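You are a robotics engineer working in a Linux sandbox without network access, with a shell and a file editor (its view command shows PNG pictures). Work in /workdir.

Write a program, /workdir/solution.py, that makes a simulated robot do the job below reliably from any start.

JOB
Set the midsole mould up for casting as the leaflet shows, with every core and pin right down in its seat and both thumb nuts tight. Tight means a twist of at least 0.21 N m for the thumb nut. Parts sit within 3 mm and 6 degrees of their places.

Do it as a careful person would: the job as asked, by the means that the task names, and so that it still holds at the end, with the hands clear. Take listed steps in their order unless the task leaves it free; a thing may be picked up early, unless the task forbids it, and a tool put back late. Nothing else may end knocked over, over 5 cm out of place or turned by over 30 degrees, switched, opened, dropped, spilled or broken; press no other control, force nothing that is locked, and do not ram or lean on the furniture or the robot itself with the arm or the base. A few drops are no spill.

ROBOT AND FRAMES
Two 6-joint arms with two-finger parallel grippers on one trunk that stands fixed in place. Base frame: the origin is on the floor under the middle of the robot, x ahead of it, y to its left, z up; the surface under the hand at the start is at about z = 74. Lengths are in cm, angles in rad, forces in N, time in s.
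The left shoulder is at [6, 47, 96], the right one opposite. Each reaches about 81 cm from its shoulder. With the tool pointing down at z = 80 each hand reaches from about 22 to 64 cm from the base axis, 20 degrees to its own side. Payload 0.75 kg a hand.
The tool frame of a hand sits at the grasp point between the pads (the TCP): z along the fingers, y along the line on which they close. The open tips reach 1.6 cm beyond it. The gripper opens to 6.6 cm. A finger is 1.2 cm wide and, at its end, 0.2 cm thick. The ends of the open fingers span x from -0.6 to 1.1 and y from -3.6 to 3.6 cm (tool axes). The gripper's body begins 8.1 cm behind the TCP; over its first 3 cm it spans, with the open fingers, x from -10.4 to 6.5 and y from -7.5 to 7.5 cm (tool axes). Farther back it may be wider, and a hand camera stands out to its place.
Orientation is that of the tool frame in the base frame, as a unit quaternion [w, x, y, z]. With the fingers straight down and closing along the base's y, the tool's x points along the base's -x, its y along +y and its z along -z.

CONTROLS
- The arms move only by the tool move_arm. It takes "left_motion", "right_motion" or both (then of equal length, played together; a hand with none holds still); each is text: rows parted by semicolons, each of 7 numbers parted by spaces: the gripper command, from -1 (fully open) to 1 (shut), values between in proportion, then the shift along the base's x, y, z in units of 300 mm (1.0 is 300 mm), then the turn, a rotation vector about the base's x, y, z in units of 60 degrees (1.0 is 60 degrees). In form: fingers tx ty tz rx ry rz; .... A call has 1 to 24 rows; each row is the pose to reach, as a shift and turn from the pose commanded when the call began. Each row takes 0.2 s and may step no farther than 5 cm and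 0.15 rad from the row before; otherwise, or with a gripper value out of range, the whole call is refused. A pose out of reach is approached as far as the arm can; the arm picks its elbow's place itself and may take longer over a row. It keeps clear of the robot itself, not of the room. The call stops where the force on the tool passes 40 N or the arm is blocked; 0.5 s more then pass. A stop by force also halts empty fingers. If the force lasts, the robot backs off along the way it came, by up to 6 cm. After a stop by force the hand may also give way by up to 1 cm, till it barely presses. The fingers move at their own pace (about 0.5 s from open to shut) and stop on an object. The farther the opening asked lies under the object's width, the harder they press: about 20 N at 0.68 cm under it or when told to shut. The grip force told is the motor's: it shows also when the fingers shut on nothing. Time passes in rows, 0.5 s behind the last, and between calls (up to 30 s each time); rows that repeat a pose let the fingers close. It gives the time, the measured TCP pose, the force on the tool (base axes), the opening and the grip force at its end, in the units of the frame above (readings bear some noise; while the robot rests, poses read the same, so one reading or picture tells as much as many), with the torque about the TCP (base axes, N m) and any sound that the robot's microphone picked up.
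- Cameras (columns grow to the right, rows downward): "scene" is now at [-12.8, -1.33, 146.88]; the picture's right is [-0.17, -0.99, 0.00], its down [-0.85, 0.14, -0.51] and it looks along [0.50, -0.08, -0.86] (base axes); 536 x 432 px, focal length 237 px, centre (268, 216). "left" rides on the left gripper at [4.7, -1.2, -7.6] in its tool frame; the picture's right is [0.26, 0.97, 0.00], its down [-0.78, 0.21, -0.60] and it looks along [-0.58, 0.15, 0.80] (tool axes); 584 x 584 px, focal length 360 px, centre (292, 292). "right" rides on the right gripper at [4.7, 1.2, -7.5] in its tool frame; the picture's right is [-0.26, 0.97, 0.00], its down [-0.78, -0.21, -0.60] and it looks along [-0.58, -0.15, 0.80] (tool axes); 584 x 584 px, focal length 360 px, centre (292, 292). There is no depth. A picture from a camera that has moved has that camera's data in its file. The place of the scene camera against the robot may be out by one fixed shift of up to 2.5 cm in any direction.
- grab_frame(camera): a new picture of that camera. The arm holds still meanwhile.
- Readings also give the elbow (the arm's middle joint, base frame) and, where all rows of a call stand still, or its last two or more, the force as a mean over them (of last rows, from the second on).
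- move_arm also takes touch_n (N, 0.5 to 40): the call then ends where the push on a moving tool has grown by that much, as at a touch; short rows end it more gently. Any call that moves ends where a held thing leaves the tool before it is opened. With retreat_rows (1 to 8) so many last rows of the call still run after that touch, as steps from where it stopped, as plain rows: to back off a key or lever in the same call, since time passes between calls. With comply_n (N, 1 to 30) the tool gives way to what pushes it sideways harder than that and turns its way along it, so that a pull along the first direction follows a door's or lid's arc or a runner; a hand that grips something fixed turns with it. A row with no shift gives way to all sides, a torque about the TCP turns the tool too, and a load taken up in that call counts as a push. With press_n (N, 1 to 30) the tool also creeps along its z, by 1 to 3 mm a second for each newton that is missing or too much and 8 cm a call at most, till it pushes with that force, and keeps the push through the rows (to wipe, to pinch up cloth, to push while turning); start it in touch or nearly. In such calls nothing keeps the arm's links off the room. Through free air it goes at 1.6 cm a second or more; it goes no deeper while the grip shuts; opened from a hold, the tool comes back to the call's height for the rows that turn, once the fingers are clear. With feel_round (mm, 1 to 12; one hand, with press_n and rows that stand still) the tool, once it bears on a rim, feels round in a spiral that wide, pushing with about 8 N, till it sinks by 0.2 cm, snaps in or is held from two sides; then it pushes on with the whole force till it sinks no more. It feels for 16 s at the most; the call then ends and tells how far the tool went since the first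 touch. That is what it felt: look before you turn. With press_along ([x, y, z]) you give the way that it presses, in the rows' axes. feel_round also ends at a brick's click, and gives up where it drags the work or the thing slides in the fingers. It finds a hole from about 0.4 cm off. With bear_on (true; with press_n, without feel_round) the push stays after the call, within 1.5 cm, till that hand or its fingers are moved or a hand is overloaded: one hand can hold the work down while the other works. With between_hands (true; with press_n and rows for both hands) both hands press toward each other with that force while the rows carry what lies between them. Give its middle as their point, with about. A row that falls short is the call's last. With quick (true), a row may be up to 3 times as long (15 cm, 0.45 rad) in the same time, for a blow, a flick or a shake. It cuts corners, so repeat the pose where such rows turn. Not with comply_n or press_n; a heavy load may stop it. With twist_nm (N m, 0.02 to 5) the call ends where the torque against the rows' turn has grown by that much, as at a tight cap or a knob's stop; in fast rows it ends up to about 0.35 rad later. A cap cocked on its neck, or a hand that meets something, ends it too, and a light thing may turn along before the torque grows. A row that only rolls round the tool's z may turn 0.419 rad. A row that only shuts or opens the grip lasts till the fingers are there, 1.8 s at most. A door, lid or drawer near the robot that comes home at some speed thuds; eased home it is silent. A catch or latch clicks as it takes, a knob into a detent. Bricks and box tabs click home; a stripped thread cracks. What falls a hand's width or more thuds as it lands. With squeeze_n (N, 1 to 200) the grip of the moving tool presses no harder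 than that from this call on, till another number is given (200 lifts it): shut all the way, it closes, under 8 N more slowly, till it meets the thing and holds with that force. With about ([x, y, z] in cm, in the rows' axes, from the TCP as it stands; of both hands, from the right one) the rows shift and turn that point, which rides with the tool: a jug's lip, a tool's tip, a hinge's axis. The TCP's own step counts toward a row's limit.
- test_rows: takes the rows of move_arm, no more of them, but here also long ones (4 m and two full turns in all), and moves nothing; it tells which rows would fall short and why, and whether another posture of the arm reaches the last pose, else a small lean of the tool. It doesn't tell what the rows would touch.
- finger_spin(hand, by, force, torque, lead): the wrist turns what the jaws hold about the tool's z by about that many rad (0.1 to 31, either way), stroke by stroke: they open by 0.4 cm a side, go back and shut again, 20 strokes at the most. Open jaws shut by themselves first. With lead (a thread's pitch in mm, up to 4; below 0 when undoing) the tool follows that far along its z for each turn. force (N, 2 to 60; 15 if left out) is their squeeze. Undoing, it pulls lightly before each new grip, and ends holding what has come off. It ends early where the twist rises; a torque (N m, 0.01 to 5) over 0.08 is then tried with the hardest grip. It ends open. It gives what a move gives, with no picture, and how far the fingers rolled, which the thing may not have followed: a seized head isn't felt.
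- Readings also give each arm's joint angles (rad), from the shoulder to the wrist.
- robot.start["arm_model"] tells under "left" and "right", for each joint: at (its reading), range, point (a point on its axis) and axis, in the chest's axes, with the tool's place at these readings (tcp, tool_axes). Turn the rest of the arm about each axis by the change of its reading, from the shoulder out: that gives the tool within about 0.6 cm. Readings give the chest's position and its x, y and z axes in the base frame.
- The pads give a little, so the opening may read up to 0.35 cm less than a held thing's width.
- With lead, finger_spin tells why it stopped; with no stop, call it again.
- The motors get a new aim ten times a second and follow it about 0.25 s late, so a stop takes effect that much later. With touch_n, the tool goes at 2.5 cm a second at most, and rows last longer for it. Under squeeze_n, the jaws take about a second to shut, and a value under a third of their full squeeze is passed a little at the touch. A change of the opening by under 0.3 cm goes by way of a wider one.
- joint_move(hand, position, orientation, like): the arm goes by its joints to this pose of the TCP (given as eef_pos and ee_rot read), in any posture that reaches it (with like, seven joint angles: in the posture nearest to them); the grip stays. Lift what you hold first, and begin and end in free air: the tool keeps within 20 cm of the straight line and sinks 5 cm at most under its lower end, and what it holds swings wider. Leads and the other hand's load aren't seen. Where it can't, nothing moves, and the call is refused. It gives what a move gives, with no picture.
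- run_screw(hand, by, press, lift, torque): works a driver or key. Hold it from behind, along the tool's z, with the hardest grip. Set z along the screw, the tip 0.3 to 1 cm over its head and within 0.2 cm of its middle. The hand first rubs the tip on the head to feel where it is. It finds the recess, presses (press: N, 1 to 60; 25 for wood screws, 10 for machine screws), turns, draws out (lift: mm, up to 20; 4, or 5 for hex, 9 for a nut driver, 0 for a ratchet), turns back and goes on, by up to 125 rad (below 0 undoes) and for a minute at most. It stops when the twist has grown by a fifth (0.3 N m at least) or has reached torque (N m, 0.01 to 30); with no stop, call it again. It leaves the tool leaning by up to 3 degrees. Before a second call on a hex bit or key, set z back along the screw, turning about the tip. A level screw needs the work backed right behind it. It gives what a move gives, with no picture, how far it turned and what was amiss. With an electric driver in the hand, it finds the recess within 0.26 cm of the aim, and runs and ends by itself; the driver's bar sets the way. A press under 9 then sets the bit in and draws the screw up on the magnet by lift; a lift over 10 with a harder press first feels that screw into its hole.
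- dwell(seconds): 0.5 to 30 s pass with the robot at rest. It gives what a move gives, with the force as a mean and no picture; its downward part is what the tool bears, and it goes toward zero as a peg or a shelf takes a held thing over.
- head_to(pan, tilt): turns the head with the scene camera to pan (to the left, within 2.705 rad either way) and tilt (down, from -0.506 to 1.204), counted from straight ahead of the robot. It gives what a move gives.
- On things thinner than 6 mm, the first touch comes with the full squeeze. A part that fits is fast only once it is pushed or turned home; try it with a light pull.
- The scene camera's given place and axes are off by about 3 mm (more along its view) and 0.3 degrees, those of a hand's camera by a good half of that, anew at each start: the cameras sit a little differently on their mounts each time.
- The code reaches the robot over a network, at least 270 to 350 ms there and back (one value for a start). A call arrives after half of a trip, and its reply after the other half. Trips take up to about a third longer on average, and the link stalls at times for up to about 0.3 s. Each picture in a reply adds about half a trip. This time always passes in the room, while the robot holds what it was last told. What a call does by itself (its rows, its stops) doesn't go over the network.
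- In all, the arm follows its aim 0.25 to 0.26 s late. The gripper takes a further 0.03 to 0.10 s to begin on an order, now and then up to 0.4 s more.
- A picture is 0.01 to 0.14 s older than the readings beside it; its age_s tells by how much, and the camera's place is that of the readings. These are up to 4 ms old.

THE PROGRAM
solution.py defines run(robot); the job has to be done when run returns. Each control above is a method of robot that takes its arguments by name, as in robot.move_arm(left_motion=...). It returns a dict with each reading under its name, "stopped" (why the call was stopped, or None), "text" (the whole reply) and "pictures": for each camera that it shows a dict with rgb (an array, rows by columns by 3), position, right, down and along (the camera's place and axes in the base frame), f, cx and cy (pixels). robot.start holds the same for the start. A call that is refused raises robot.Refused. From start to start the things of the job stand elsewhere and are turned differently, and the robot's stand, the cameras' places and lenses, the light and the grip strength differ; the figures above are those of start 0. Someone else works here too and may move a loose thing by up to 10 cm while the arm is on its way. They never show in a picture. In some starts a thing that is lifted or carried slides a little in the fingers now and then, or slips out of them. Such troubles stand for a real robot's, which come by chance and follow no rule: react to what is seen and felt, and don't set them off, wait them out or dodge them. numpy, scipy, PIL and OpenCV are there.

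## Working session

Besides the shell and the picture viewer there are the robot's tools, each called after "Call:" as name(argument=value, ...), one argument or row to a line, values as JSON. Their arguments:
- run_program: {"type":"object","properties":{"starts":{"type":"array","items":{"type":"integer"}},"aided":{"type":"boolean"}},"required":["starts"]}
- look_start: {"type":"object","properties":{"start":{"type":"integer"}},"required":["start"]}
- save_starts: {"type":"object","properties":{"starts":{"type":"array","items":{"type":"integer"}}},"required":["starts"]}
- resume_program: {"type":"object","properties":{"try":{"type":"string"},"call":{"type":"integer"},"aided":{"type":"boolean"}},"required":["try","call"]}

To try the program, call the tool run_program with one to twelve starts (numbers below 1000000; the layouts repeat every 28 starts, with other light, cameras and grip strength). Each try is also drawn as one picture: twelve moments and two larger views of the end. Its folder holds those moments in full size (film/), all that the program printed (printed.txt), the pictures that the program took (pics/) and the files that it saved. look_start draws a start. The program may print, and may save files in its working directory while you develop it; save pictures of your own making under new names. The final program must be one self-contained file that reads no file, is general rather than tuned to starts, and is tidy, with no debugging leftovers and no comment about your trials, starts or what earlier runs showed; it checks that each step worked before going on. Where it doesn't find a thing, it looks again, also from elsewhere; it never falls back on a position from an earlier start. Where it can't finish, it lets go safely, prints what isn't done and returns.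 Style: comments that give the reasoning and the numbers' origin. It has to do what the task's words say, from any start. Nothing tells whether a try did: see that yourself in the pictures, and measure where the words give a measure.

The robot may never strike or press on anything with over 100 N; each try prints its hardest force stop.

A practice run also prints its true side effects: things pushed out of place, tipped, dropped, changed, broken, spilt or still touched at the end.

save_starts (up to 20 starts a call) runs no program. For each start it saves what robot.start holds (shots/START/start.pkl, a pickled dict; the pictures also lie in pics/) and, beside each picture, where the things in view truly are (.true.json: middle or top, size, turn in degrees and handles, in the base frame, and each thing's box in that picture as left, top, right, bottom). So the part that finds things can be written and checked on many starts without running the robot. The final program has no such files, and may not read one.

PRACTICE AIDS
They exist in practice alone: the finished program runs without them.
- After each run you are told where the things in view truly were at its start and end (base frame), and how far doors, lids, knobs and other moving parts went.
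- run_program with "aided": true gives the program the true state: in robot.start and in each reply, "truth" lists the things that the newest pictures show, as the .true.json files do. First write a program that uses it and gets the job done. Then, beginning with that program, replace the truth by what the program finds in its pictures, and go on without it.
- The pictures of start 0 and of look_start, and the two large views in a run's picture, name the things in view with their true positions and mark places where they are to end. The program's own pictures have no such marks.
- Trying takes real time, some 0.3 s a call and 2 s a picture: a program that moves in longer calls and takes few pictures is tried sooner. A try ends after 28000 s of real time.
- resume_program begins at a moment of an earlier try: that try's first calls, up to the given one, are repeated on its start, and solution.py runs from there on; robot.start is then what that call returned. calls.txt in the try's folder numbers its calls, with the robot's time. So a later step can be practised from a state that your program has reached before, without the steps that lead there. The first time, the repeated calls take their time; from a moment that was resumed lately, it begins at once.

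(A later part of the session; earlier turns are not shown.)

View /workdir/view/a.png

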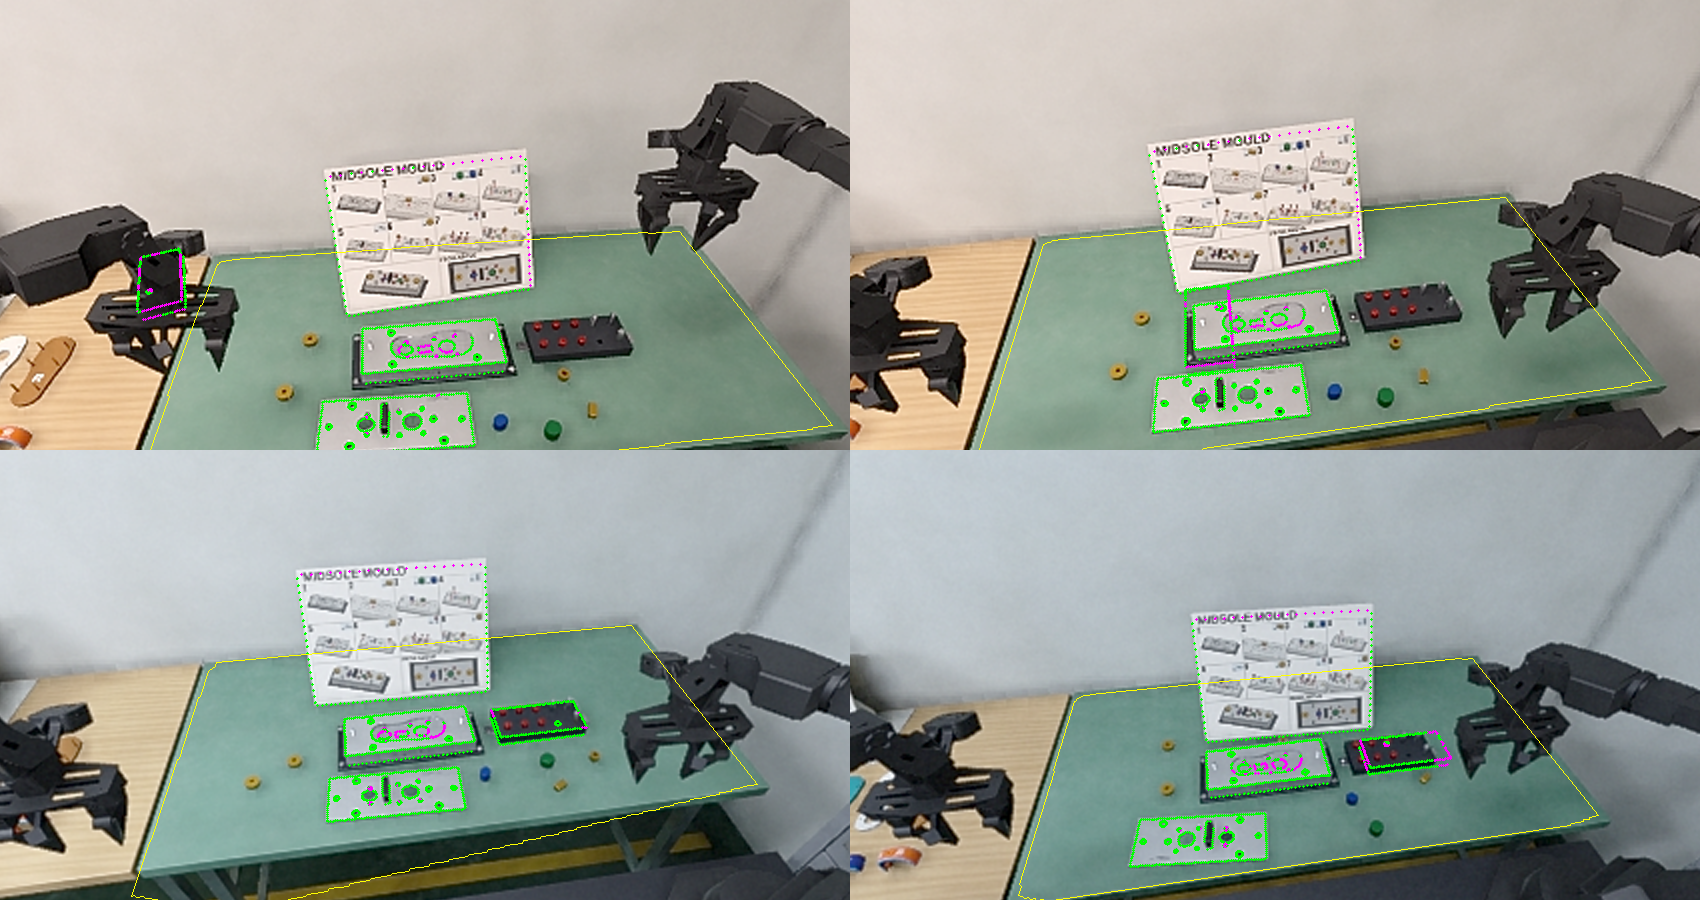

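```bash
cd /workdir; ls; wc -l src/*.py; cat src/00_head.py src/10_solids.py
```

```text
dev
pics
runs
shots
solution.py
src
start0
view
   92 src/00_head.py
  137 src/10_solids.py
  104 src/20_shapes.py
  100 src/25_parts.py
  240 src/30_vision.py
  297 src/40_arm.py
  209 src/50_bench.py
  209 src/60_plan.py
 1388 total
"""Sets the midsole mould up for casting, in the order of its leaflet.

Lengths are in cm and angles in rad. A pose is a 4 x 4 matrix; a twist is a shift and a rotation vector.
"""
import cv2
import numpy as np
from scipy.interpolate import CubicSpline
from scipy.spatial import ConvexHull
from scipy.spatial.transform import Rotation


class Setback(Exception):
    """A step didn't go as planned. The job then looks again and tries anew."""


# ---------------------------------------------------------------- poses

UP = np.array([0.0, 0.0, 1.0])


def unit(v):
    v = np.asarray(v, float)
    return v / np.maximum(np.linalg.norm(v, axis=-1, keepdims=True), 1e-9)


def rotm(vector):
    return cv2.Rodrigues(np.array(vector, float))[0]


def rotv(matrix):
    return Rotation.from_matrix(matrix).as_rotvec()


def wrap(angle, period=2 * np.pi):
    return (angle + period / 2) % period - period / 2


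def pose(place=(0, 0, 0), rotation=np.eye(3)):
    T = np.eye(4)
    T[:3, :3], T[:3, 3] = rotation, place
    return T


def upright(place, yaw=0.0):
    return pose(place, rotm(UP * yaw))


def inv(T):
    return pose(-T[:3, :3].T @ T[:3, 3], T[:3, :3].T)


def apply(T, points):
    return np.asarray(points, float) @ T[:3, :3].T + T[:3, 3]


def raised(T, height):
    return pose(UP * height) @ T


def twist(x):
    return pose(x[:3], rotm(x[3:]))


def untwist(T):
    return np.r_[T[:3, 3], rotv(T[:3, :3])]


def adjoint(T):
    """Turns a small twist in T's own frame into the same twist in the frame that T is given in."""
    R = T[:3, :3]
    return np.block([[R, np.cross(T[:3, 3], R.T).T], [np.zeros((3, 3)), R]])


def between(A, B, share):
    turn = rotv(B[:3, :3] @ A[:3, :3].T)
    return pose(A[:3, 3] + share * (B[:3, 3] - A[:3, 3]), rotm(share * turn) @ A[:3, :3])


def yaw_of(T):
    return np.arctan2(T[1, 0], T[0, 0])


def lean_of(T):
    return np.arccos(np.clip(T[2, 2], -1, 1))


def apart(A, B):
    return np.linalg.norm(A[:3, 3] - B[:3, 3])


def spread(*deviations):
    return np.diag(np.square(np.array(deviations, float)))


# ---------------------------------------------------------------- solids and their edges

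class Solid:
    """A convex body. It serves as an obstacle, as a thing that hides others and as an outline to look for."""

    def __init__(self, points, planes=None):
        self.points = np.asarray(points, float)
        if planes is None:
            planes = np.unique(ConvexHull(self.points).equations.round(4), axis=0)
        self.planes = planes
        self.middle = (self.points.min(0) + self.points.max(0)) / 2
        self.radius = np.linalg.norm(self.points - self.middle, axis=1).max()

    def at(self, T):
        normals = self.planes[:, :3] @ T[:3, :3].T
        return Solid(apply(T, self.points), np.c_[normals, self.planes[:, 3] - normals @ T[:3, 3]])

    def blunted(self):
        """The eight-sided prism round an upright body; it is quicker to test against."""
        angle = np.arange(8) * np.pi / 4
        normals = np.vstack([np.c_[np.cos(angle), np.sin(angle), np.zeros(8)], UP, -UP])
        return Solid(self.points[::max(1, len(self.points) // 32) | 1],
                     np.c_[normals, -(self.points @ normals.T).max(0)])

    def gap(self, points):
        """Distance to the surface: below 0 inside, and somewhat too small off the corners."""
        return (points @ self.planes[:, :3].T + self.planes[:, 3]).max(-1)

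    def dots(self, step):
        """Points all over the surface."""
        low, high = self.points.min(0), self.points.max(0)
        grid = np.stack(np.meshgrid(*(np.linspace(a, b, int((b - a) / step) + 2) for a, b in zip(low, high))), -1)
        return np.vstack([self.points, grid[np.abs(self.gap(grid) + step / 4) < step / 3]])

    def hit(self, eye, rays, margin=0.0):
        """At which multiple of each ray from the eye the body begins (infinite where it is missed)."""
        height = self.planes[:, :3] @ eye + self.planes[:, 3] - margin
        slope = rays @ self.planes[:, :3].T
        reach = -height / np.where(np.abs(slope) < 1e-9, 1e-9, slope)
        enter = np.where(slope < 0, reach, 0).max(-1)
        leave = np.where(slope >= 0, reach, np.inf).min(-1)
        return np.where(enter < leave, enter, np.inf)

    def hides(self, points, eye, margin=0.0):
        return self.hit(eye, points - eye, margin) < 1

    def outline(self, eye, colour, step=0.12, weight=1.0, either=False):
        """The silhouette from the eye, as edges. The colour is stronger inside it."""
        ahead = unit(self.middle - eye)
        across = unit(np.cross(ahead, [0.31, 0.57, 0.13]))
        rays = self.points - eye
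        flat = rays @ np.c_[across, np.cross(ahead, across)] / (rays @ ahead)[:, None]
        order = cv2.convexHull(flat.astype(np.float32), returnPoints=False)[:, 0]
        order = np.r_[order, order[0]]
        run = np.r_[0, np.cumsum(np.linalg.norm(np.diff(flat[order], axis=0), axis=1))]
        marks = np.arange(0, run[-1], step / np.linalg.norm(self.middle - eye))
        side = np.searchsorted(run, marks, side="right") - 1
        start, along = self.points[order[side]], np.diff(self.points[order], axis=0)[side]
        points = start + along * ((marks - run[side]) / np.diff(run)[side])[:, None]
        return edges(points, unit(along), unit(self.middle - points), colour, weight, either)


def box(x, y, z):
    return Solid([(a, b, c) for a in x for b in y for c in z])


def lathe(profile, oval=1.0, sides=48):
    """A round body from (radius, height) pairs; oval is its width as a share of its length."""
    angle = np.arange(sides) * 2 * np.pi / sides
    return Solid(np.vstack([np.c_[r * np.cos(angle), oval * r * np.sin(angle), np.full(sides, z)]
                            for r, z in profile]))


# Mixes of red, green and blue that set each thing off. All are linear, so blur doesn't shift an edge. The bench is
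# green, so grey leans on red; the green core is set off by having far less red than the bench has.
GREY = np.array([0.6, 0.1, 0.3])
RED = np.array([1.0, -0.7, -0.3])
YELLOW = np.array([0.9, 0.1, -1.0])
BLUE = np.array([-0.3, -0.7, 1.0])
GREEN = np.array([-1.5, 1.0, 0.0])
MIXES = {"steel": GREY, "red": RED, "brass": YELLOW, "blue": BLUE, "green": GREEN}

# The hues, as logarithms of red over green and of blue over green. These hardly change with the light.
HUES = {"bench": (-0.32, -0.2), "steel": (0.0, 0.0), "red": (1.6, -0.3), "brass": (0.25, -1.25), "blue": (-1.0, 0.75),
        "green": (-1.5, -0.7)}


def edges(points, along, toward, colour=GREY, weight=1.0, either=False):
    """A table of edge points: place (0:3), direction (3:6), the side on which the colour is stronger (6:9), that
    colour (9:12), weight (12), and whether either side may be the stronger one (13)."""
    count = len(points)
    columns = [np.broadcast_to(np.asarray(c, float), (count, 3)) for c in (points, along, toward, colour)]
    return np.column_stack(columns + [np.full(count, weight), np.full(count, float(either))])


def ring(x, y, z, a, b=None, count=16, outward=1, **style):
    b = a if b is None else b
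    angle = np.arange(count) * 2 * np.pi / count
    cos, sin, zero = np.cos(angle), np.sin(angle), np.zeros(count)
    return edges(np.c_[x + a * cos, y + b * sin, z + zero], unit(np.c_[-a * sin, b * cos, zero]),
                 outward * unit(np.c_[b * cos, a * sin, zero]), **style)


def line(start, end, toward, count, **style):
    start, end = np.array(start, float), np.array(end, float)
    share = (np.arange(count)[:, None] + 0.5) / count
    return edges(start + share * (end - start), unit(end - start), toward, **style)


def frame(x, y, z, step, outward=1, **style):
    """The edges of a level rectangle."""
    nx, ny = (max(2, round((side[1] - side[0]) / step)) for side in (x, y))
    return np.vstack([line((x[0], y[k], z), (x[1], y[k], z), (0, sign * outward, 0), nx, **style)
                      for k, sign in ((0, -1), (1, 1))] +
                     [line((x[k], y[0], z), (x[k], y[1], z), (sign * outward, 0, 0), ny, **style)
                      for k, sign in ((0, -1), (1, 1))])


def facing(table, eye, least):
    """The edges whose stronger side lies toward the eye (least above 0) or away from it (below 0)."""
    toward = ((eye - table[:, :3]) * table[:, 6:9]).sum(1)
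    return table[toward > least if least > 0 else toward < least]


def unhidden(table, eye, solids, margin=0.1):
    for solid in solids:
        table = table[~solid.hides(table[:, :3], eye, margin)]
    return table


def edges_at(T, table):
    moved = table.copy()
    moved[:, :3] = apply(T, table[:, :3])
    moved[:, 3:6], moved[:, 6:9] = table[:, 3:6] @ T[:3, :3].T, table[:, 6:9] @ T[:3, :3].T
    return moved
```

```bash
cd /workdir; cat src/20_shapes.py src/25_parts.py
```

```text
# ---------------------------------------------------------------- the things of the job
# Sizes were measured on the things themselves, in pictures from several sides.

BENCH = 74.0                # height of the bench top

# The mould's frame lies in the middle of its top face, with x toward the toe. So does the plate's, once it is on.
MOULD_HEIGHT = 3.8
FLOOR = -0.8                # of the cavity
PLATE_THICKNESS = 0.8
GUIDE_HOLES = [(-7.8, 3.9), (8.2, -3.9), (-7.8, -3.9)]
PIN_HOLES = [(-5.0, 1.79), (0.6, 2.16), (4.7, 2.53), (-5.0, -1.94), (0.6, -2.41), (4.7, -2.33)]
STUDS = [(-11.6, 0.0), (11.6, 0.0)]
HEEL_SEAT, BALL_SEAT, ARCH_SEAT, SPRUE_HOLE = (-5.2, 0.0), (2.9, 0.0), (-1.4, -0.2), (6.6, 0.3)
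CAVITY = CubicSpline(np.arange(22), [
    (-7.99, -0.01), (-7.51, 1.47), (-6.44, 2.3), (-5.21, 2.3), (-3.01, 2.05), (-1.01, 2.1), (0.46, 2.5), (2.3, 2.95),
    (4.49, 2.95), (6.31, 2.7), (7.68, 1.95), (7.98, 0.3), (7.56, -1.23), (6.54, -2.4), (4.99, -2.9), (3.0, -3.13),
    (1.0, -3.04), (-1.5, -2.73), (-4.0, -2.56), (-5.81, -2.47), (-7.35, -1.72), (-7.99, -0.01)], bc_type="periodic")
CAVITY_OUTLINE = CAVITY(np.arange(0, 21, 0.25)).astype(np.float32)

MOULD_BLOCK = box((-13.5, 13.5), (-5.5, 5.5), (-3.0, 0.0))
MOULD_BASE = box((-15.5, 15.5), (-6.5, 6.5), (-MOULD_HEIGHT, -3.0))
STUD_SOLIDS = [lathe([(0.42, 0.0), (0.42, 2.0)], sides=10).at(pose((x, y, 0))) for x, y in STUDS]
PLATE_SLAB = box((-13.2, 13.2), (-5.2, 5.2), (0.0, PLATE_THICKNESS))
PLATE_HANDLE = box((-2.5, -1.1), (-2.4, 2.4), (PLATE_THICKNESS, 3.2))


def cavity_rim():
    """The rim on the side of -y; the other side looks much like the floor behind it."""
    marks = np.arange(10.5, 22.0, 0.25)
    along = unit(CAVITY(marks, 1))
    zero = np.zeros(len(marks))
    return edges(np.c_[CAVITY(marks), zero], np.c_[along, zero], np.c_[-along[:, 1], along[:, 0], zero], weight=0.3)


MOULD_TOP = np.vstack([frame((-13.5, 13.5), (-5.5, 5.5), 0, 0.45, -1), cavity_rim()] +
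                      [ring(x, y, 0, 0.62, count=24) for x, y in GUIDE_HOLES])
MOULD_FLOOR = np.vstack([ring(x, y, FLOOR, 0.285, count=12) for x, y in PIN_HOLES] +
                        [ring(*HEEL_SEAT, FLOOR, 1.34, 1.14, 28), ring(*BALL_SEAT, FLOOR, 1.545, 1.44, 28),
                         frame((-2.75, -0.05), (-0.95, 0.55), FLOOR, 0.35)])
MOULD_FOOT = frame((-13.5, 13.5), (-5.5, 5.5), -3.0, 0.9, -1, weight=0.4)
PLATE_TOP = edges_at(pose(UP * PLATE_THICKNESS), np.vstack(
    [frame((-13.2, 13.2), (-5.2, 5.2), 0, 0.45, -1), ring(*SPRUE_HOLE, 0, 0.53),
     ring(*HEEL_SEAT, 0, 1.44, 1.24, 28), ring(*BALL_SEAT, 0, 1.635, 1.535, 28)] +
    [ring(x, y, 0, 0.635, count=24) for x, y in GUIDE_HOLES] + [ring(x, y, 0, 0.31, count=12) for x, y in PIN_HOLES] +
    [ring(x, y, 0, 0.47) for x, y in STUDS]))
HANDLE_FOOT = frame((-2.4, -1.2), (-2.4, 2.4), PLATE_THICKNESS, 0.5, weight=0.5)
HANDLE_TOP = frame((-2.4, -1.2), (-2.4, 2.4), 3.2, 0.5, weight=0.5)

# The leaflet is an A3 board that leans back on a prop. Its frame lies in the middle of its lower edge, with y behind.
LEAFLET_WEDGE = Solid([(x, y, z) for x in (-21, 21) for y, z in ((0, 0), (13.5, 26.5), (19.3, 0))])
LEAFLET_EDGES = np.vstack([line((-21, 0, 0), (21, 0, 0), UP, 40),
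                           line((-21, 13.5, 26.5), (21, 13.5, 26.5), -UP, 20, weight=0.5)] +
                          [line((x, 0, 0), (x, 13.5, 26.5), (-x, 0, 0), 20) for x in (-21, 21)])


def mould_edges(eye):
    floor = MOULD_FLOOR[:, :3]
    passing = floor + (eye - floor) * (FLOOR / (FLOOR - eye[2]))
    clear = [cv2.pointPolygonTest(CAVITY_OUTLINE, (float(x), float(y)), True) > 0.12 for x, y, _ in passing]
    return unhidden(np.vstack([MOULD_TOP, MOULD_FLOOR[clear], facing(MOULD_FOOT, eye, -2.0)]), eye, STUD_SOLIDS)


# ---------------------------------------------------------------- the gripper, in its tool frame

def finger_edges(width):
    """The edges of the two black fingers that show against the bench from the hand's camera."""
    tables = []
    for side in (-1, 1):
        def corner(x, out, z):
            return x, side * (width / 2 + out), z
        tables += [line(corner(-0.157, 0.02, 1.6), corner(-1.8, 0.473, -3.0), (0, -side, 0), 30),
                   line(corner(0.809, 0.315, 1.6), corner(1.449, 1.604, -1.5), (0, side, 0), 20),
                   line(corner(-0.06, 0.02, 1.6), corner(0.71, 0.02, 1.6), (0, 0, 1), 8)]
    return np.vstack(tables)


# Sections of a finger: z, least x, most x, and how far its inner and outer face lie beyond the opening.
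FINGER = np.array([(1.6, -0.16, 0.81, 0.0, 0.32), (0.0, -0.75, 1.2, 0.1, 1.0), (-3.0, -1.8, 1.9, 0.3, 2.1),
                   (-5.7, -2.9, 3.2, 0.0, 2.4), (-8.1, -2.2, 2.2, 0.0, 2.4)])
TIP = np.array([0.33, 0.0, 1.6])            # midway between the fingers' ends


def finger_corners(sections, width, side):
    return [(x, side * (width / 2 + out), z) for z, low, high, inner, outer in sections
            for x in (low, (low + high) / 2, high) for out in (inner, outer)]


def finger_solids(width):
    return [Solid(finger_corners(piece, width, side)) for side in (-1, 1) for piece in (FINGER[:3], FINGER[2:])]


def finger_dots(width):
    sections = np.vstack([np.linspace(a, b, 5)[:-1] for a, b in zip(FINGER, FINGER[1:])])
    return np.array(finger_corners(sections, width, -1) + finger_corners(sections, width, 1))


def body_solids(camera_side):
    """The rail, the camera, the motor's housing and the wrist."""
    return [box((-2.5, 2.5), (-7.5, 7.5), (-10.2, -8.0)),
            box((2.5, 6.7), (1.2 * camera_side - 2.6, 1.2 * camera_side + 2.6), (-10.5, -7.0)),
            box((-10.5, -2.5), (-3.2, 3.2), (-14.0, -9.6)),
            box((-3.5, 3.5), (-3.8, 3.8), (-23.0, -10.0))]


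# ---------------------------------------------------------------- the loose parts and their rack

class Kind:
    """A sort of part. Its frame lies in the middle of its foot, with x along its length.

    body is the piece that the fingers take, at one of the heights in holds, and stem a piece below it. rim is the
    border of the top face and marks are other edges on that face. period is the turn after which the part looks the
    same (0 if round). rests names the ways in which it can lie on a level surface."""

    def __init__(self, name, hue, body, holds=(), rim=None, stem=None, marks=None, period=0.0, rests=("upright",)):
        self.name, self.hue, self.body, self.rim, self.stem, self.period = name, hue, body, rim, stem, period
        self.holds, self.colour = holds, MIXES[hue]
        self.marks = np.zeros((0, 14)) if marks is None else marks
        self.length, self.width = np.ptp(body.points[:, :2], axis=0)
        self.neck, self.height = body.points[:, 2].min(), body.points[:, 2].max()
        self.solids = [body] if stem is None else [body, stem]
        self.hulls = [solid.blunted() for solid in self.solids]
        self.dots = np.vstack([hull.dots(1.2) for hull in self.hulls])
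        ways = {"upright": np.eye(4), "lying": pose(UP * self.width / 2, rotm((np.pi / 2, 0, 0))),
                "upside down": pose(UP * self.height, rotm((np.pi, 0, 0)))}
        self.rests = [ways[way] for way in rests]
        self.turns = np.array([upright((0, 0, 0), yaw) for yaw in np.arange(0, 6.28, period or np.pi / 16)])

    def edges(self, eye):
        steel = self.hue == "steel"
        outline, stem = self.body.outline(eye, self.colour, either=steel), np.zeros((0, 14))
        if self.stem is not None:
            stem = self.stem.outline(eye, GREY, either=True) if self.hue == "red" else self.stem.outline(eye, self.colour)
            stem = stem[np.isinf(self.body.hit(eye, stem[:, :3] - eye, 0.05))]
            outline = outline[np.isinf(self.stem.hit(eye, outline[:, :3] - eye, 0.05))]
        if eye[2] < self.height + 0.5:
            return np.vstack([outline, stem])

        def frontal(table):
            """A wall seen at a grazing angle mirrors the bench, and then the rim above it looks like the outline."""
            outward = -unit(table[:, 6:9] * [1, 1, 0])
            return np.clip(((unit(eye - table[:, :3]) * outward).sum(1) - 0.2) / 0.3, 0, 1)

        lower = (outline[:, 2] < (self.neck + self.height) / 2) & (np.abs(outline[:, 5]) < 0.7)
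        outline[lower, 12] *= frontal(outline[lower])
        rim = facing(self.rim, eye, -1.0)
        crease = frontal(rim) > 0.3
        rim[:, 9:12], rim[:, 13] = np.where(crease[:, None], 0.5, self.colour), crease | steel
        rim[:, 12] = 0.6
        return np.vstack([outline[outline[:, 12] > 0.05], stem, rim, self.marks])


class Plate(Kind):
    def edges(self, eye):
        return np.vstack([unhidden(PLATE_TOP, eye, [PLATE_HANDLE], 0.1),
                          facing(HANDLE_FOOT, eye, 0.5), facing(HANDLE_TOP, eye, -0.5)])


def oval_core(name, hue, a, b):
    """Both ends are chamfered by 0.1 over 0.24."""
    angle = np.arange(48) * np.pi / 24
    body = Solid(np.vstack([np.c_[(a - less) * np.cos(angle), (b - less) * np.sin(angle), np.full(48, z)]
                            for less, z in ((0.1, 0.0), (0.0, 0.25), (0.0, 1.97), (0.11, 2.2))]))
    return Kind(name, hue, body, (1.5, 1.1), ring(0, 0, 2.2, a - 0.11, b - 0.11, 56, -1), period=np.pi,
                rests=("upright", "lying"))


ARCH = Kind("arch core", "brass", box((-1.28, 1.28), (-0.68, 0.68), (0.02, 1.28)), (1.1,),
            frame((-1.25, 1.25), (-0.65, 0.65), 1.3, 0.15, -1), period=np.pi)
BALL = oval_core("ball core", "green", 1.49, 1.39)
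HEEL = oval_core("heel core", "blue", 1.285, 1.09)
GUIDE = Kind("guide pin", "steel", lathe([(0.4, 0.0), (0.6, 0.38), (0.6, 4.02), (0.4, 4.4)], sides=32), (3.3, 2.6),
             ring(0, 0, 4.4, 0.4, None, 18, -1), rests=("lying", "upright"))
PLATE = Plate("cover plate", "steel", PLATE_HANDLE, (2.3,), stem=PLATE_SLAB, period=2 * np.pi)
NUT = Kind("thumb nut", "brass", lathe([(1.465, 0.5), (1.465, 1.5)]), (1.15, 0.85), ring(0, 0, 1.5, 1.465, None, 48, -1),
           lathe([(0.8, 0.0), (0.8, 0.5)], sides=16), ring(0, 0, 1.5, 0.42, count=24),
           rests=("upright", "upside down", "lying"))
PIN = Kind("core pin", "red", lathe([(0.63, 2.15), (0.63, 3.37), (0.52, 3.48)], sides=32), (3.0, 2.7),
           ring(0, 0, 3.48, 0.52, None, 20, -1), lathe([(0.08, 0.0), (0.25, 0.35), (0.25, 2.15)], sides=16),
           rests=("lying", "upside down"))
BUSH = Kind("sprue bush", "brass", lathe([(1.1, 0.85), (1.1, 2.2)]), (1.75, 1.35), ring(0, 0, 2.2, 1.1, None, 40, -1),
            lathe([(0.5, 0.0), (0.5, 0.85)], sides=16), ring(0, 0, 2.2, 0.5, count=24),
            rests=("upright", "upside down", "lying"))
COLOURED = [ARCH, BALL, HEEL, NUT, PIN, BUSH]

# What a patch of colour stands for until it has been seen from near by.
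LUMPS = {hue: Kind("something " + hue, hue, lathe([(1.3, 0.0), (1.3, 2.0)], sides=8)) for hue in MIXES}

# The rack's frame lies in the middle of its top face, with x toward the end that holds the guide pins.
RACK_HEIGHT = 2.4
RACK_BLOCK = box((-9.8, 9.8), (-4.4, 4.4), (-RACK_HEIGHT, 0.0))
RACK_TABS = box((-11.8, 11.8), (-1.0, 1.0), (-RACK_HEIGHT, -1.7))
RACK_PLACES = ([(PIN, (x, y, -PIN.neck)) for x in (-7.6, -3.8, 0.0) for y in (-2.2, 2.2)] +
               [(GUIDE, (x, y, -1.6)) for x, y in ((7.6, -2.2), (7.6, 2.2), (3.8, 2.2))])
RACK_TOP = frame((-9.8, 9.8), (-4.4, 4.4), 0, 0.4)
RACK_CREASE = frame((-9.8, 9.8), (-4.4, 4.4), 0, 0.4, -1, weight=0.5)
RACK_FOOT = frame((-9.8, 9.8), (-4.4, 4.4), -RACK_HEIGHT, 0.5, weight=0.7)
RACK_HOLE = ring(3.8, -2.2, 0, 0.55, count=24)


def rack_edges(eye):
    return np.vstack([facing(RACK_TOP, eye, -0.01), facing(RACK_FOOT, eye, 2.0), facing(RACK_CREASE, eye, -2.0),
                      RACK_HOLE])
```

```bash
cd /workdir; cat src/30_vision.py
```

```text
# ---------------------------------------------------------------- fitting shapes to pictures

class Fit:
    """A shape's pose as found in a picture: its covariance (a twist in its own frame), how many edge points were
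    matched, and which share that is of those in sight."""

    def __init__(self, T, cov=None, count=0.0, share=0.0, info=None):
        self.T, self.cov, self.count, self.share, self.info = T, cov, count, share, info


class View:
    """One picture, with the pose of its camera (x to the right, y down, z ahead)."""

    CELL = 3                # px; coarseness of the map of what stands in the way
    NARROW = ((4, 1.0), (2.5, 0.9), (2.5, 0.9))          # rounds of (search reach, blur), px
    WIDE = ((14, 2.5), (8, 1.8), (5, 1.2)) + NARROW[1:]

    def __init__(self, picture):
        self.rgb = picture["rgb"].astype(np.float32)
        self.f = picture["f"]
        self.centre = np.array([picture["cx"], picture["cy"]]) - 0.5
        self.size = np.array(self.rgb.shape[1::-1])
        axes = np.array([picture["right"], picture["down"], picture["along"]]).T
        self.camera = pose(picture["position"], Rotation.from_matrix(axes).as_matrix())
        self.blurs, self.hues = {}, None
        u, v = np.meshgrid(*(np.arange(1, n + 1, self.CELL) for n in self.size))
        self.cells = self.rays(np.dstack([u, v]))
        self.hand = np.full(u.shape, 1e3, np.float32)
        self.depth = self.hand

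    def rays(self, pixels):
        flat = (pixels - self.centre) / self.f
        return np.concatenate([flat, np.ones(flat.shape[:-1] + (1,))], -1)

    def pixels(self, points):
        """Where points given in the camera's frame show."""
        return points[..., :2] / np.maximum(points[..., 2:], 0.5) * self.f + self.centre

    def project(self, points):
        return self.pixels(apply(inv(self.camera), points))

    def on_level(self, pixels, height):
        rays = self.rays(np.asarray(pixels, float)) @ self.camera[:3, :3].T
        return self.camera[:3, 3] + rays * (height - self.camera[2, 3]) / np.minimum(rays[..., 2:], -1e-3)

    def inside(self, pixels, border=4):
        return ((pixels > border) & (pixels < self.size - 1 - border)).all(-1)

    def depth_of(self, solids):
        """The depth at which the solids begin, cell by cell and widened by one cell."""
        depth = np.full(self.hand.shape, 1e3, np.float32)
        for solid in solids:
            solid = solid.at(inv(self.camera))
            window = np.s_[:, :]
            if solid.points[:, 2].max() < 0.5:
                continue
            if solid.points[:, 2].min() > 0.5:
                cells = self.pixels(solid.points) / self.CELL
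                low, high = np.maximum(cells.min(0), 0).astype(int), np.maximum(cells.max(0) + 2, 0).astype(int)
                window = np.s_[low[1]:high[1], low[0]:high[0]]
            if depth[window].size:
                depth[window] = np.minimum(depth[window], solid.hit(np.zeros(3), self.cells[window]))
        return cv2.erode(depth, np.ones((3, 3)))

    def blocked_by(self, solids):
        """Names what may stand in front of the shapes looked for next, besides the hand."""
        self.depth = np.minimum(self.hand, self.depth_of(solids))

    def in_sight(self, pixels, depth):
        cell = np.clip(pixels / self.CELL, 0, np.array(self.depth.shape[::-1]) - 1).astype(int)
        return self.depth[cell[..., 1], cell[..., 0]] > depth - 0.1

    def blurred(self, sigma):
        if sigma not in self.blurs:
            self.blurs[sigma] = cv2.GaussianBlur(self.rgb, (0, 0), sigma)
        return self.blurs[sigma]

    def colours(self, pixels, sigma):
        return cv2.remap(self.blurred(sigma), pixels.astype(np.float32), None, cv2.INTER_LINEAR,
                         borderMode=cv2.BORDER_REPLICATE)

    def lay(self, M, table):
        """Pixels, unit normals (toward the stronger side) and depths of the edges of a shape at M in the camera."""
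        points = apply(M, table[:, :3])
        pixels = self.pixels(points)
        along, toward = (self.pixels(points + 0.01 * table[:, k:k + 3] @ M[:3, :3].T) - pixels for k in (3, 6))
        normals = unit(np.c_[-along[:, 1], along[:, 0]])
        return pixels, normals * np.sign((toward * normals).sum(1))[:, None], points[:, 2]

    def seek(self, table, pixels, normals, depth, reach, sigma):
        """Searches across each edge for a step of its colour. Gives the step's distance and a weight."""
        pitch = max(0.5, sigma / 2)
        count = int(reach / pitch) + 2
        offsets = np.arange(-count, count + 1) * pitch
        track = pixels[:, None] + offsets[:, None] * normals[:, None]
        beside = 1.5 * max(sigma, 1) * np.c_[-normals[:, 1], normals[:, 0]][:, None]
        rgb = sum(self.colours(track + k * beside, sigma) for k in (-1, 0, 1)) / 3
        level = np.einsum("nkc,nc->nk", rgb, table[:, 9:12])
        rise = (level[:, 2:] - level[:, :-2]) * (sigma + 0.6) / (2 * pitch)
        rise = np.where(table[:, 13:] > 0, np.abs(rise), rise)
        # A step counts against the brightness around it, so that dim pictures do as well as bright ones.
        contrast = rise / (rgb[:, 1:-1].mean(-1) + 25)
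        peak = np.zeros(rise.shape, bool)
        peak[:, 1:-1] = (rise[:, 1:-1] >= rise[:, :-2]) & (rise[:, 1:-1] > rise[:, 2:])
        contrast = np.maximum(contrast, 0) * (peak & self.in_sight(track[:, 1:-1], depth[:, None]))
        offsets = offsets[1:-1]
        liking = contrast / (contrast + 0.06) * np.exp(-0.5 * (offsets / (0.8 * reach)) ** 2)
        rows, best = np.arange(len(table)), np.clip(liking.argmax(1), 1, len(offsets) - 2)
        before, top, after = (rise[rows, best + k] for k in (-1, 0, 1))
        fraction = np.clip(0.5 * (before - after) / np.minimum(before - 2 * top + after, -1e-6), -0.5, 0.5)
        # Grain alone makes contrasts of about 0.008.
        return offsets[best] + pitch * fraction, np.clip((contrast[rows, best] - 0.008) / 0.05, 0, 1)

    def fit(self, shape, expected, cov, start=None, rounds=WIDE):
        """Moves a shape until its edges lie on the picture's. shape(eye) gives its edges as seen from a place in
        its own frame; expected and cov say what is known of its pose beforehand."""
        T, prior = expected if start is None else start, np.linalg.inv(cov)
        for reach, sigma in rounds:
            M = inv(self.camera) @ T
            table = shape(inv(M)[:3, 3])
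            pixels, normals, depth = self.lay(M, table)
            seen = (depth > 2) & self.inside(pixels) & self.in_sight(pixels, depth)
            if seen.sum() < 10:
                return Fit(T, cov)
            table, pixels, normals, depth = table[seen], pixels[seen], normals[seen], depth[seen]
            offset, strength = self.seek(table, pixels, normals, depth, reach, sigma)
            found, strength = pixels + offset[:, None] * normals, strength * table[:, 12]
            scale = max(0.7, reach / 4)
            for _ in range(5):
                M = inv(self.camera) @ T
                points = apply(M, table[:, :3])
                miss = ((found - self.pixels(points)) * normals).sum(1)
                slope = np.c_[normals, -(normals * points[:, :2]).sum(1) / points[:, 2]] * self.f / points[:, 2:]
                slope = slope @ M[:3, :3]
                jacobian = np.c_[slope, np.cross(table[:, :3], slope)]
                # Neighbouring points err alike, so each counts as if it were twice as noisy as the scale.
                weight = strength / (1 + (miss / scale) ** 2) ** 2 / (2 * scale) ** 2
                info = jacobian.T @ (jacobian * weight[:, None])
                pull = jacobian.T @ (weight * miss) - prior @ untwist(inv(expected) @ T)
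                T = T @ twist(np.linalg.solve(info + prior, pull))
        count = (strength * (np.abs(miss) < 1.3)).sum()
        return Fit(T, np.linalg.inv(info + prior), count, count / table[:, 12].sum(), info)

    def match(self, table, poses, sigma):
        """How well the edges lie on steps of their colour, for each of many poses."""
        M = inv(self.camera) @ poses
        points = np.einsum("kij,nj->kni", M[:, :3, :3], table[:, :3]) + M[:, None, :3, 3]
        pixels = self.pixels(points)
        along, toward = (self.pixels(points + 0.01 * np.einsum("kij,nj->kni", M[:, :3, :3], table[:, k:k + 3]))
                         - pixels for k in (3, 6))
        normals = unit(np.dstack([-along[..., 1], along[..., 0]]))
        normals *= np.sign((toward * normals).sum(-1))[..., None] * sigma
        strong, weak = self.colours(pixels + normals, sigma), self.colours(pixels - normals, sigma)
        rise = ((strong - weak) * table[:, 9:12]).sum(-1) / ((strong + weak).mean(-1) / 2 + 25)
        rise = np.where(table[:, 13] > 0, np.abs(rise), rise)
        seen = self.inside(pixels) & self.in_sight(pixels, points[..., 2])
        return (rise / (np.abs(rise) + 0.15) * seen) @ table[:, 12] / table[:, 12].sum()

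    def best_of(self, shape, poses, sigma, count, unlike):
        """The few poses that match best and differ from each other by at least so many cm."""
        poses = np.array(poses)
        table = shape(apply(inv(poses[len(poses) // 2]), self.camera[:3, 3]))
        table = table[::max(1, len(table) // 160)]
        score = np.concatenate([self.match(table, poses[k:k + 1000], sigma) for k in range(0, len(poses), 1000)])
        corners = np.einsum("kij,nj->kni", poses[:, :3, :3], table[::8, :3]) + poses[:, None, :3, 3]
        chosen = []
        for _ in range(count):
            best = score.argmax()
            chosen.append(poses[best])
            score = np.where(np.linalg.norm(corners - corners[best], axis=-1).max(1) < unlike, -1, score)
        return chosen

    def best_fit(self, shape, expected, cov, starts, rounds=WIDE):
        return max((self.fit(shape, expected, cov, start, rounds) for start in starts), key=lambda fit: fit.count)

    def find(self, shape, expected, cov, swing):
        """As fit, for a shape that may show up to swing (rad) away from where it is expected."""
        steps = np.arange(-swing, swing + 1e-6, 0.014)
        turns = [(a, b, c) for a in steps for b in steps for c in np.arange(-0.08, 0.09, 0.04)]
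        poses = np.tile(np.eye(4), (len(turns), 1, 1))
        poses[:, :3, :3] = Rotation.from_rotvec(turns).as_matrix()
        poses = self.camera @ poses @ inv(self.camera) @ expected
        return self.best_fit(shape, expected, cov, [expected] + self.best_of(shape, poses, 3.5, 6, 1.0))

    # ---- colours

    def hue(self, name):
        """The pixels whose hue is nearest to the one named. Those that are nearly black have none."""
        if self.hues is None:
            light = np.log(self.blurred(0.9) + 6)
            ratios = light[..., None, ::2] - light[..., None, 1:2]
            self.hues = np.square(ratios - np.float32(list(HUES.values()))).sum(-1).argmin(-1)
            self.hues[light.max(-1) < np.log(32)] = -1
        return self.hues == list(HUES).index(name)

    def patches(self, mask):
        """The middle and the area (px) of each connected piece of a mask."""
        _, _, stats, middles = cv2.connectedComponentsWithStats(mask.astype(np.uint8))
        return [(middle, area) for middle, area in zip(middles[1:], stats[1:, cv2.CC_STAT_AREA]) if area >= 4]

    def cover(self, solids):
        """The pixels that the solids take up."""
        mask = np.zeros(self.rgb.shape[:2], np.uint8)
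        for solid in solids:
            points = apply(inv(self.camera), solid.points)
            if points[:, 2].min() > 0.5:
                cv2.fillConvexPoly(mask, cv2.convexHull((8 * self.pixels(points)).astype(np.int32)), 1, shift=3)
        return mask > 0

    # ---- the whole bench, from above

    GRID = np.dstack(np.meshgrid(np.arange(10, 95, 0.4), np.arange(-75, 75, 0.4)))

    def from_above(self, image, height):
        pixels = self.project(np.dstack([self.GRID, np.full(self.GRID.shape[:2], height)]))
        return cv2.remap(image, pixels.astype(np.float32), None, cv2.INTER_LINEAR, borderMode=cv2.BORDER_REPLICATE)

    def search(self, shape, level, height, count=12):
        """Likely poses of a shape whose frame lies at this height, from its edges at the given level in that frame.
        They are laid over the view from above in all places and at all turns."""
        table = shape(np.array([0, 0, 1e3]))
        table = table[np.abs(table[:, 2] - level) < 0.01]
        light = np.log(self.from_above(self.blurred(0.8) @ np.float32(GREY), height + level) + 20)
        slopes = np.dstack(np.gradient(cv2.GaussianBlur(light, (0, 0), 1.0))[::-1])
        slopes /= np.linalg.norm(slopes, axis=-1, keepdims=True) + 0.04
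        yaws, scores = np.arange(0, 2 * np.pi, np.pi / 45), []
        for yaw in yaws:
            turned, kernel = edges_at(upright((0, 0, 0), yaw), table), np.zeros((121, 121, 2), np.float32)
            x, y = (turned[:, :2] / 0.4 + 60.5).astype(int).T
            np.add.at(kernel, (y, x), unit(turned[:, 6:8]))
            scores.append(sum(cv2.filter2D(slopes[..., k], -1, kernel[..., k]) for k in (0, 1)))
        scores, poses = np.array(scores), []
        best, turn = scores.max(0), scores.argmax(0)
        for _ in range(count):
            cell = np.unravel_index(best.argmax(), best.shape)
            poses.append(upright((*self.GRID[cell], height), yaws[turn[cell]]))
            best[np.linalg.norm(self.GRID - self.GRID[cell], axis=-1) < 3] = -np.inf
        return poses
```

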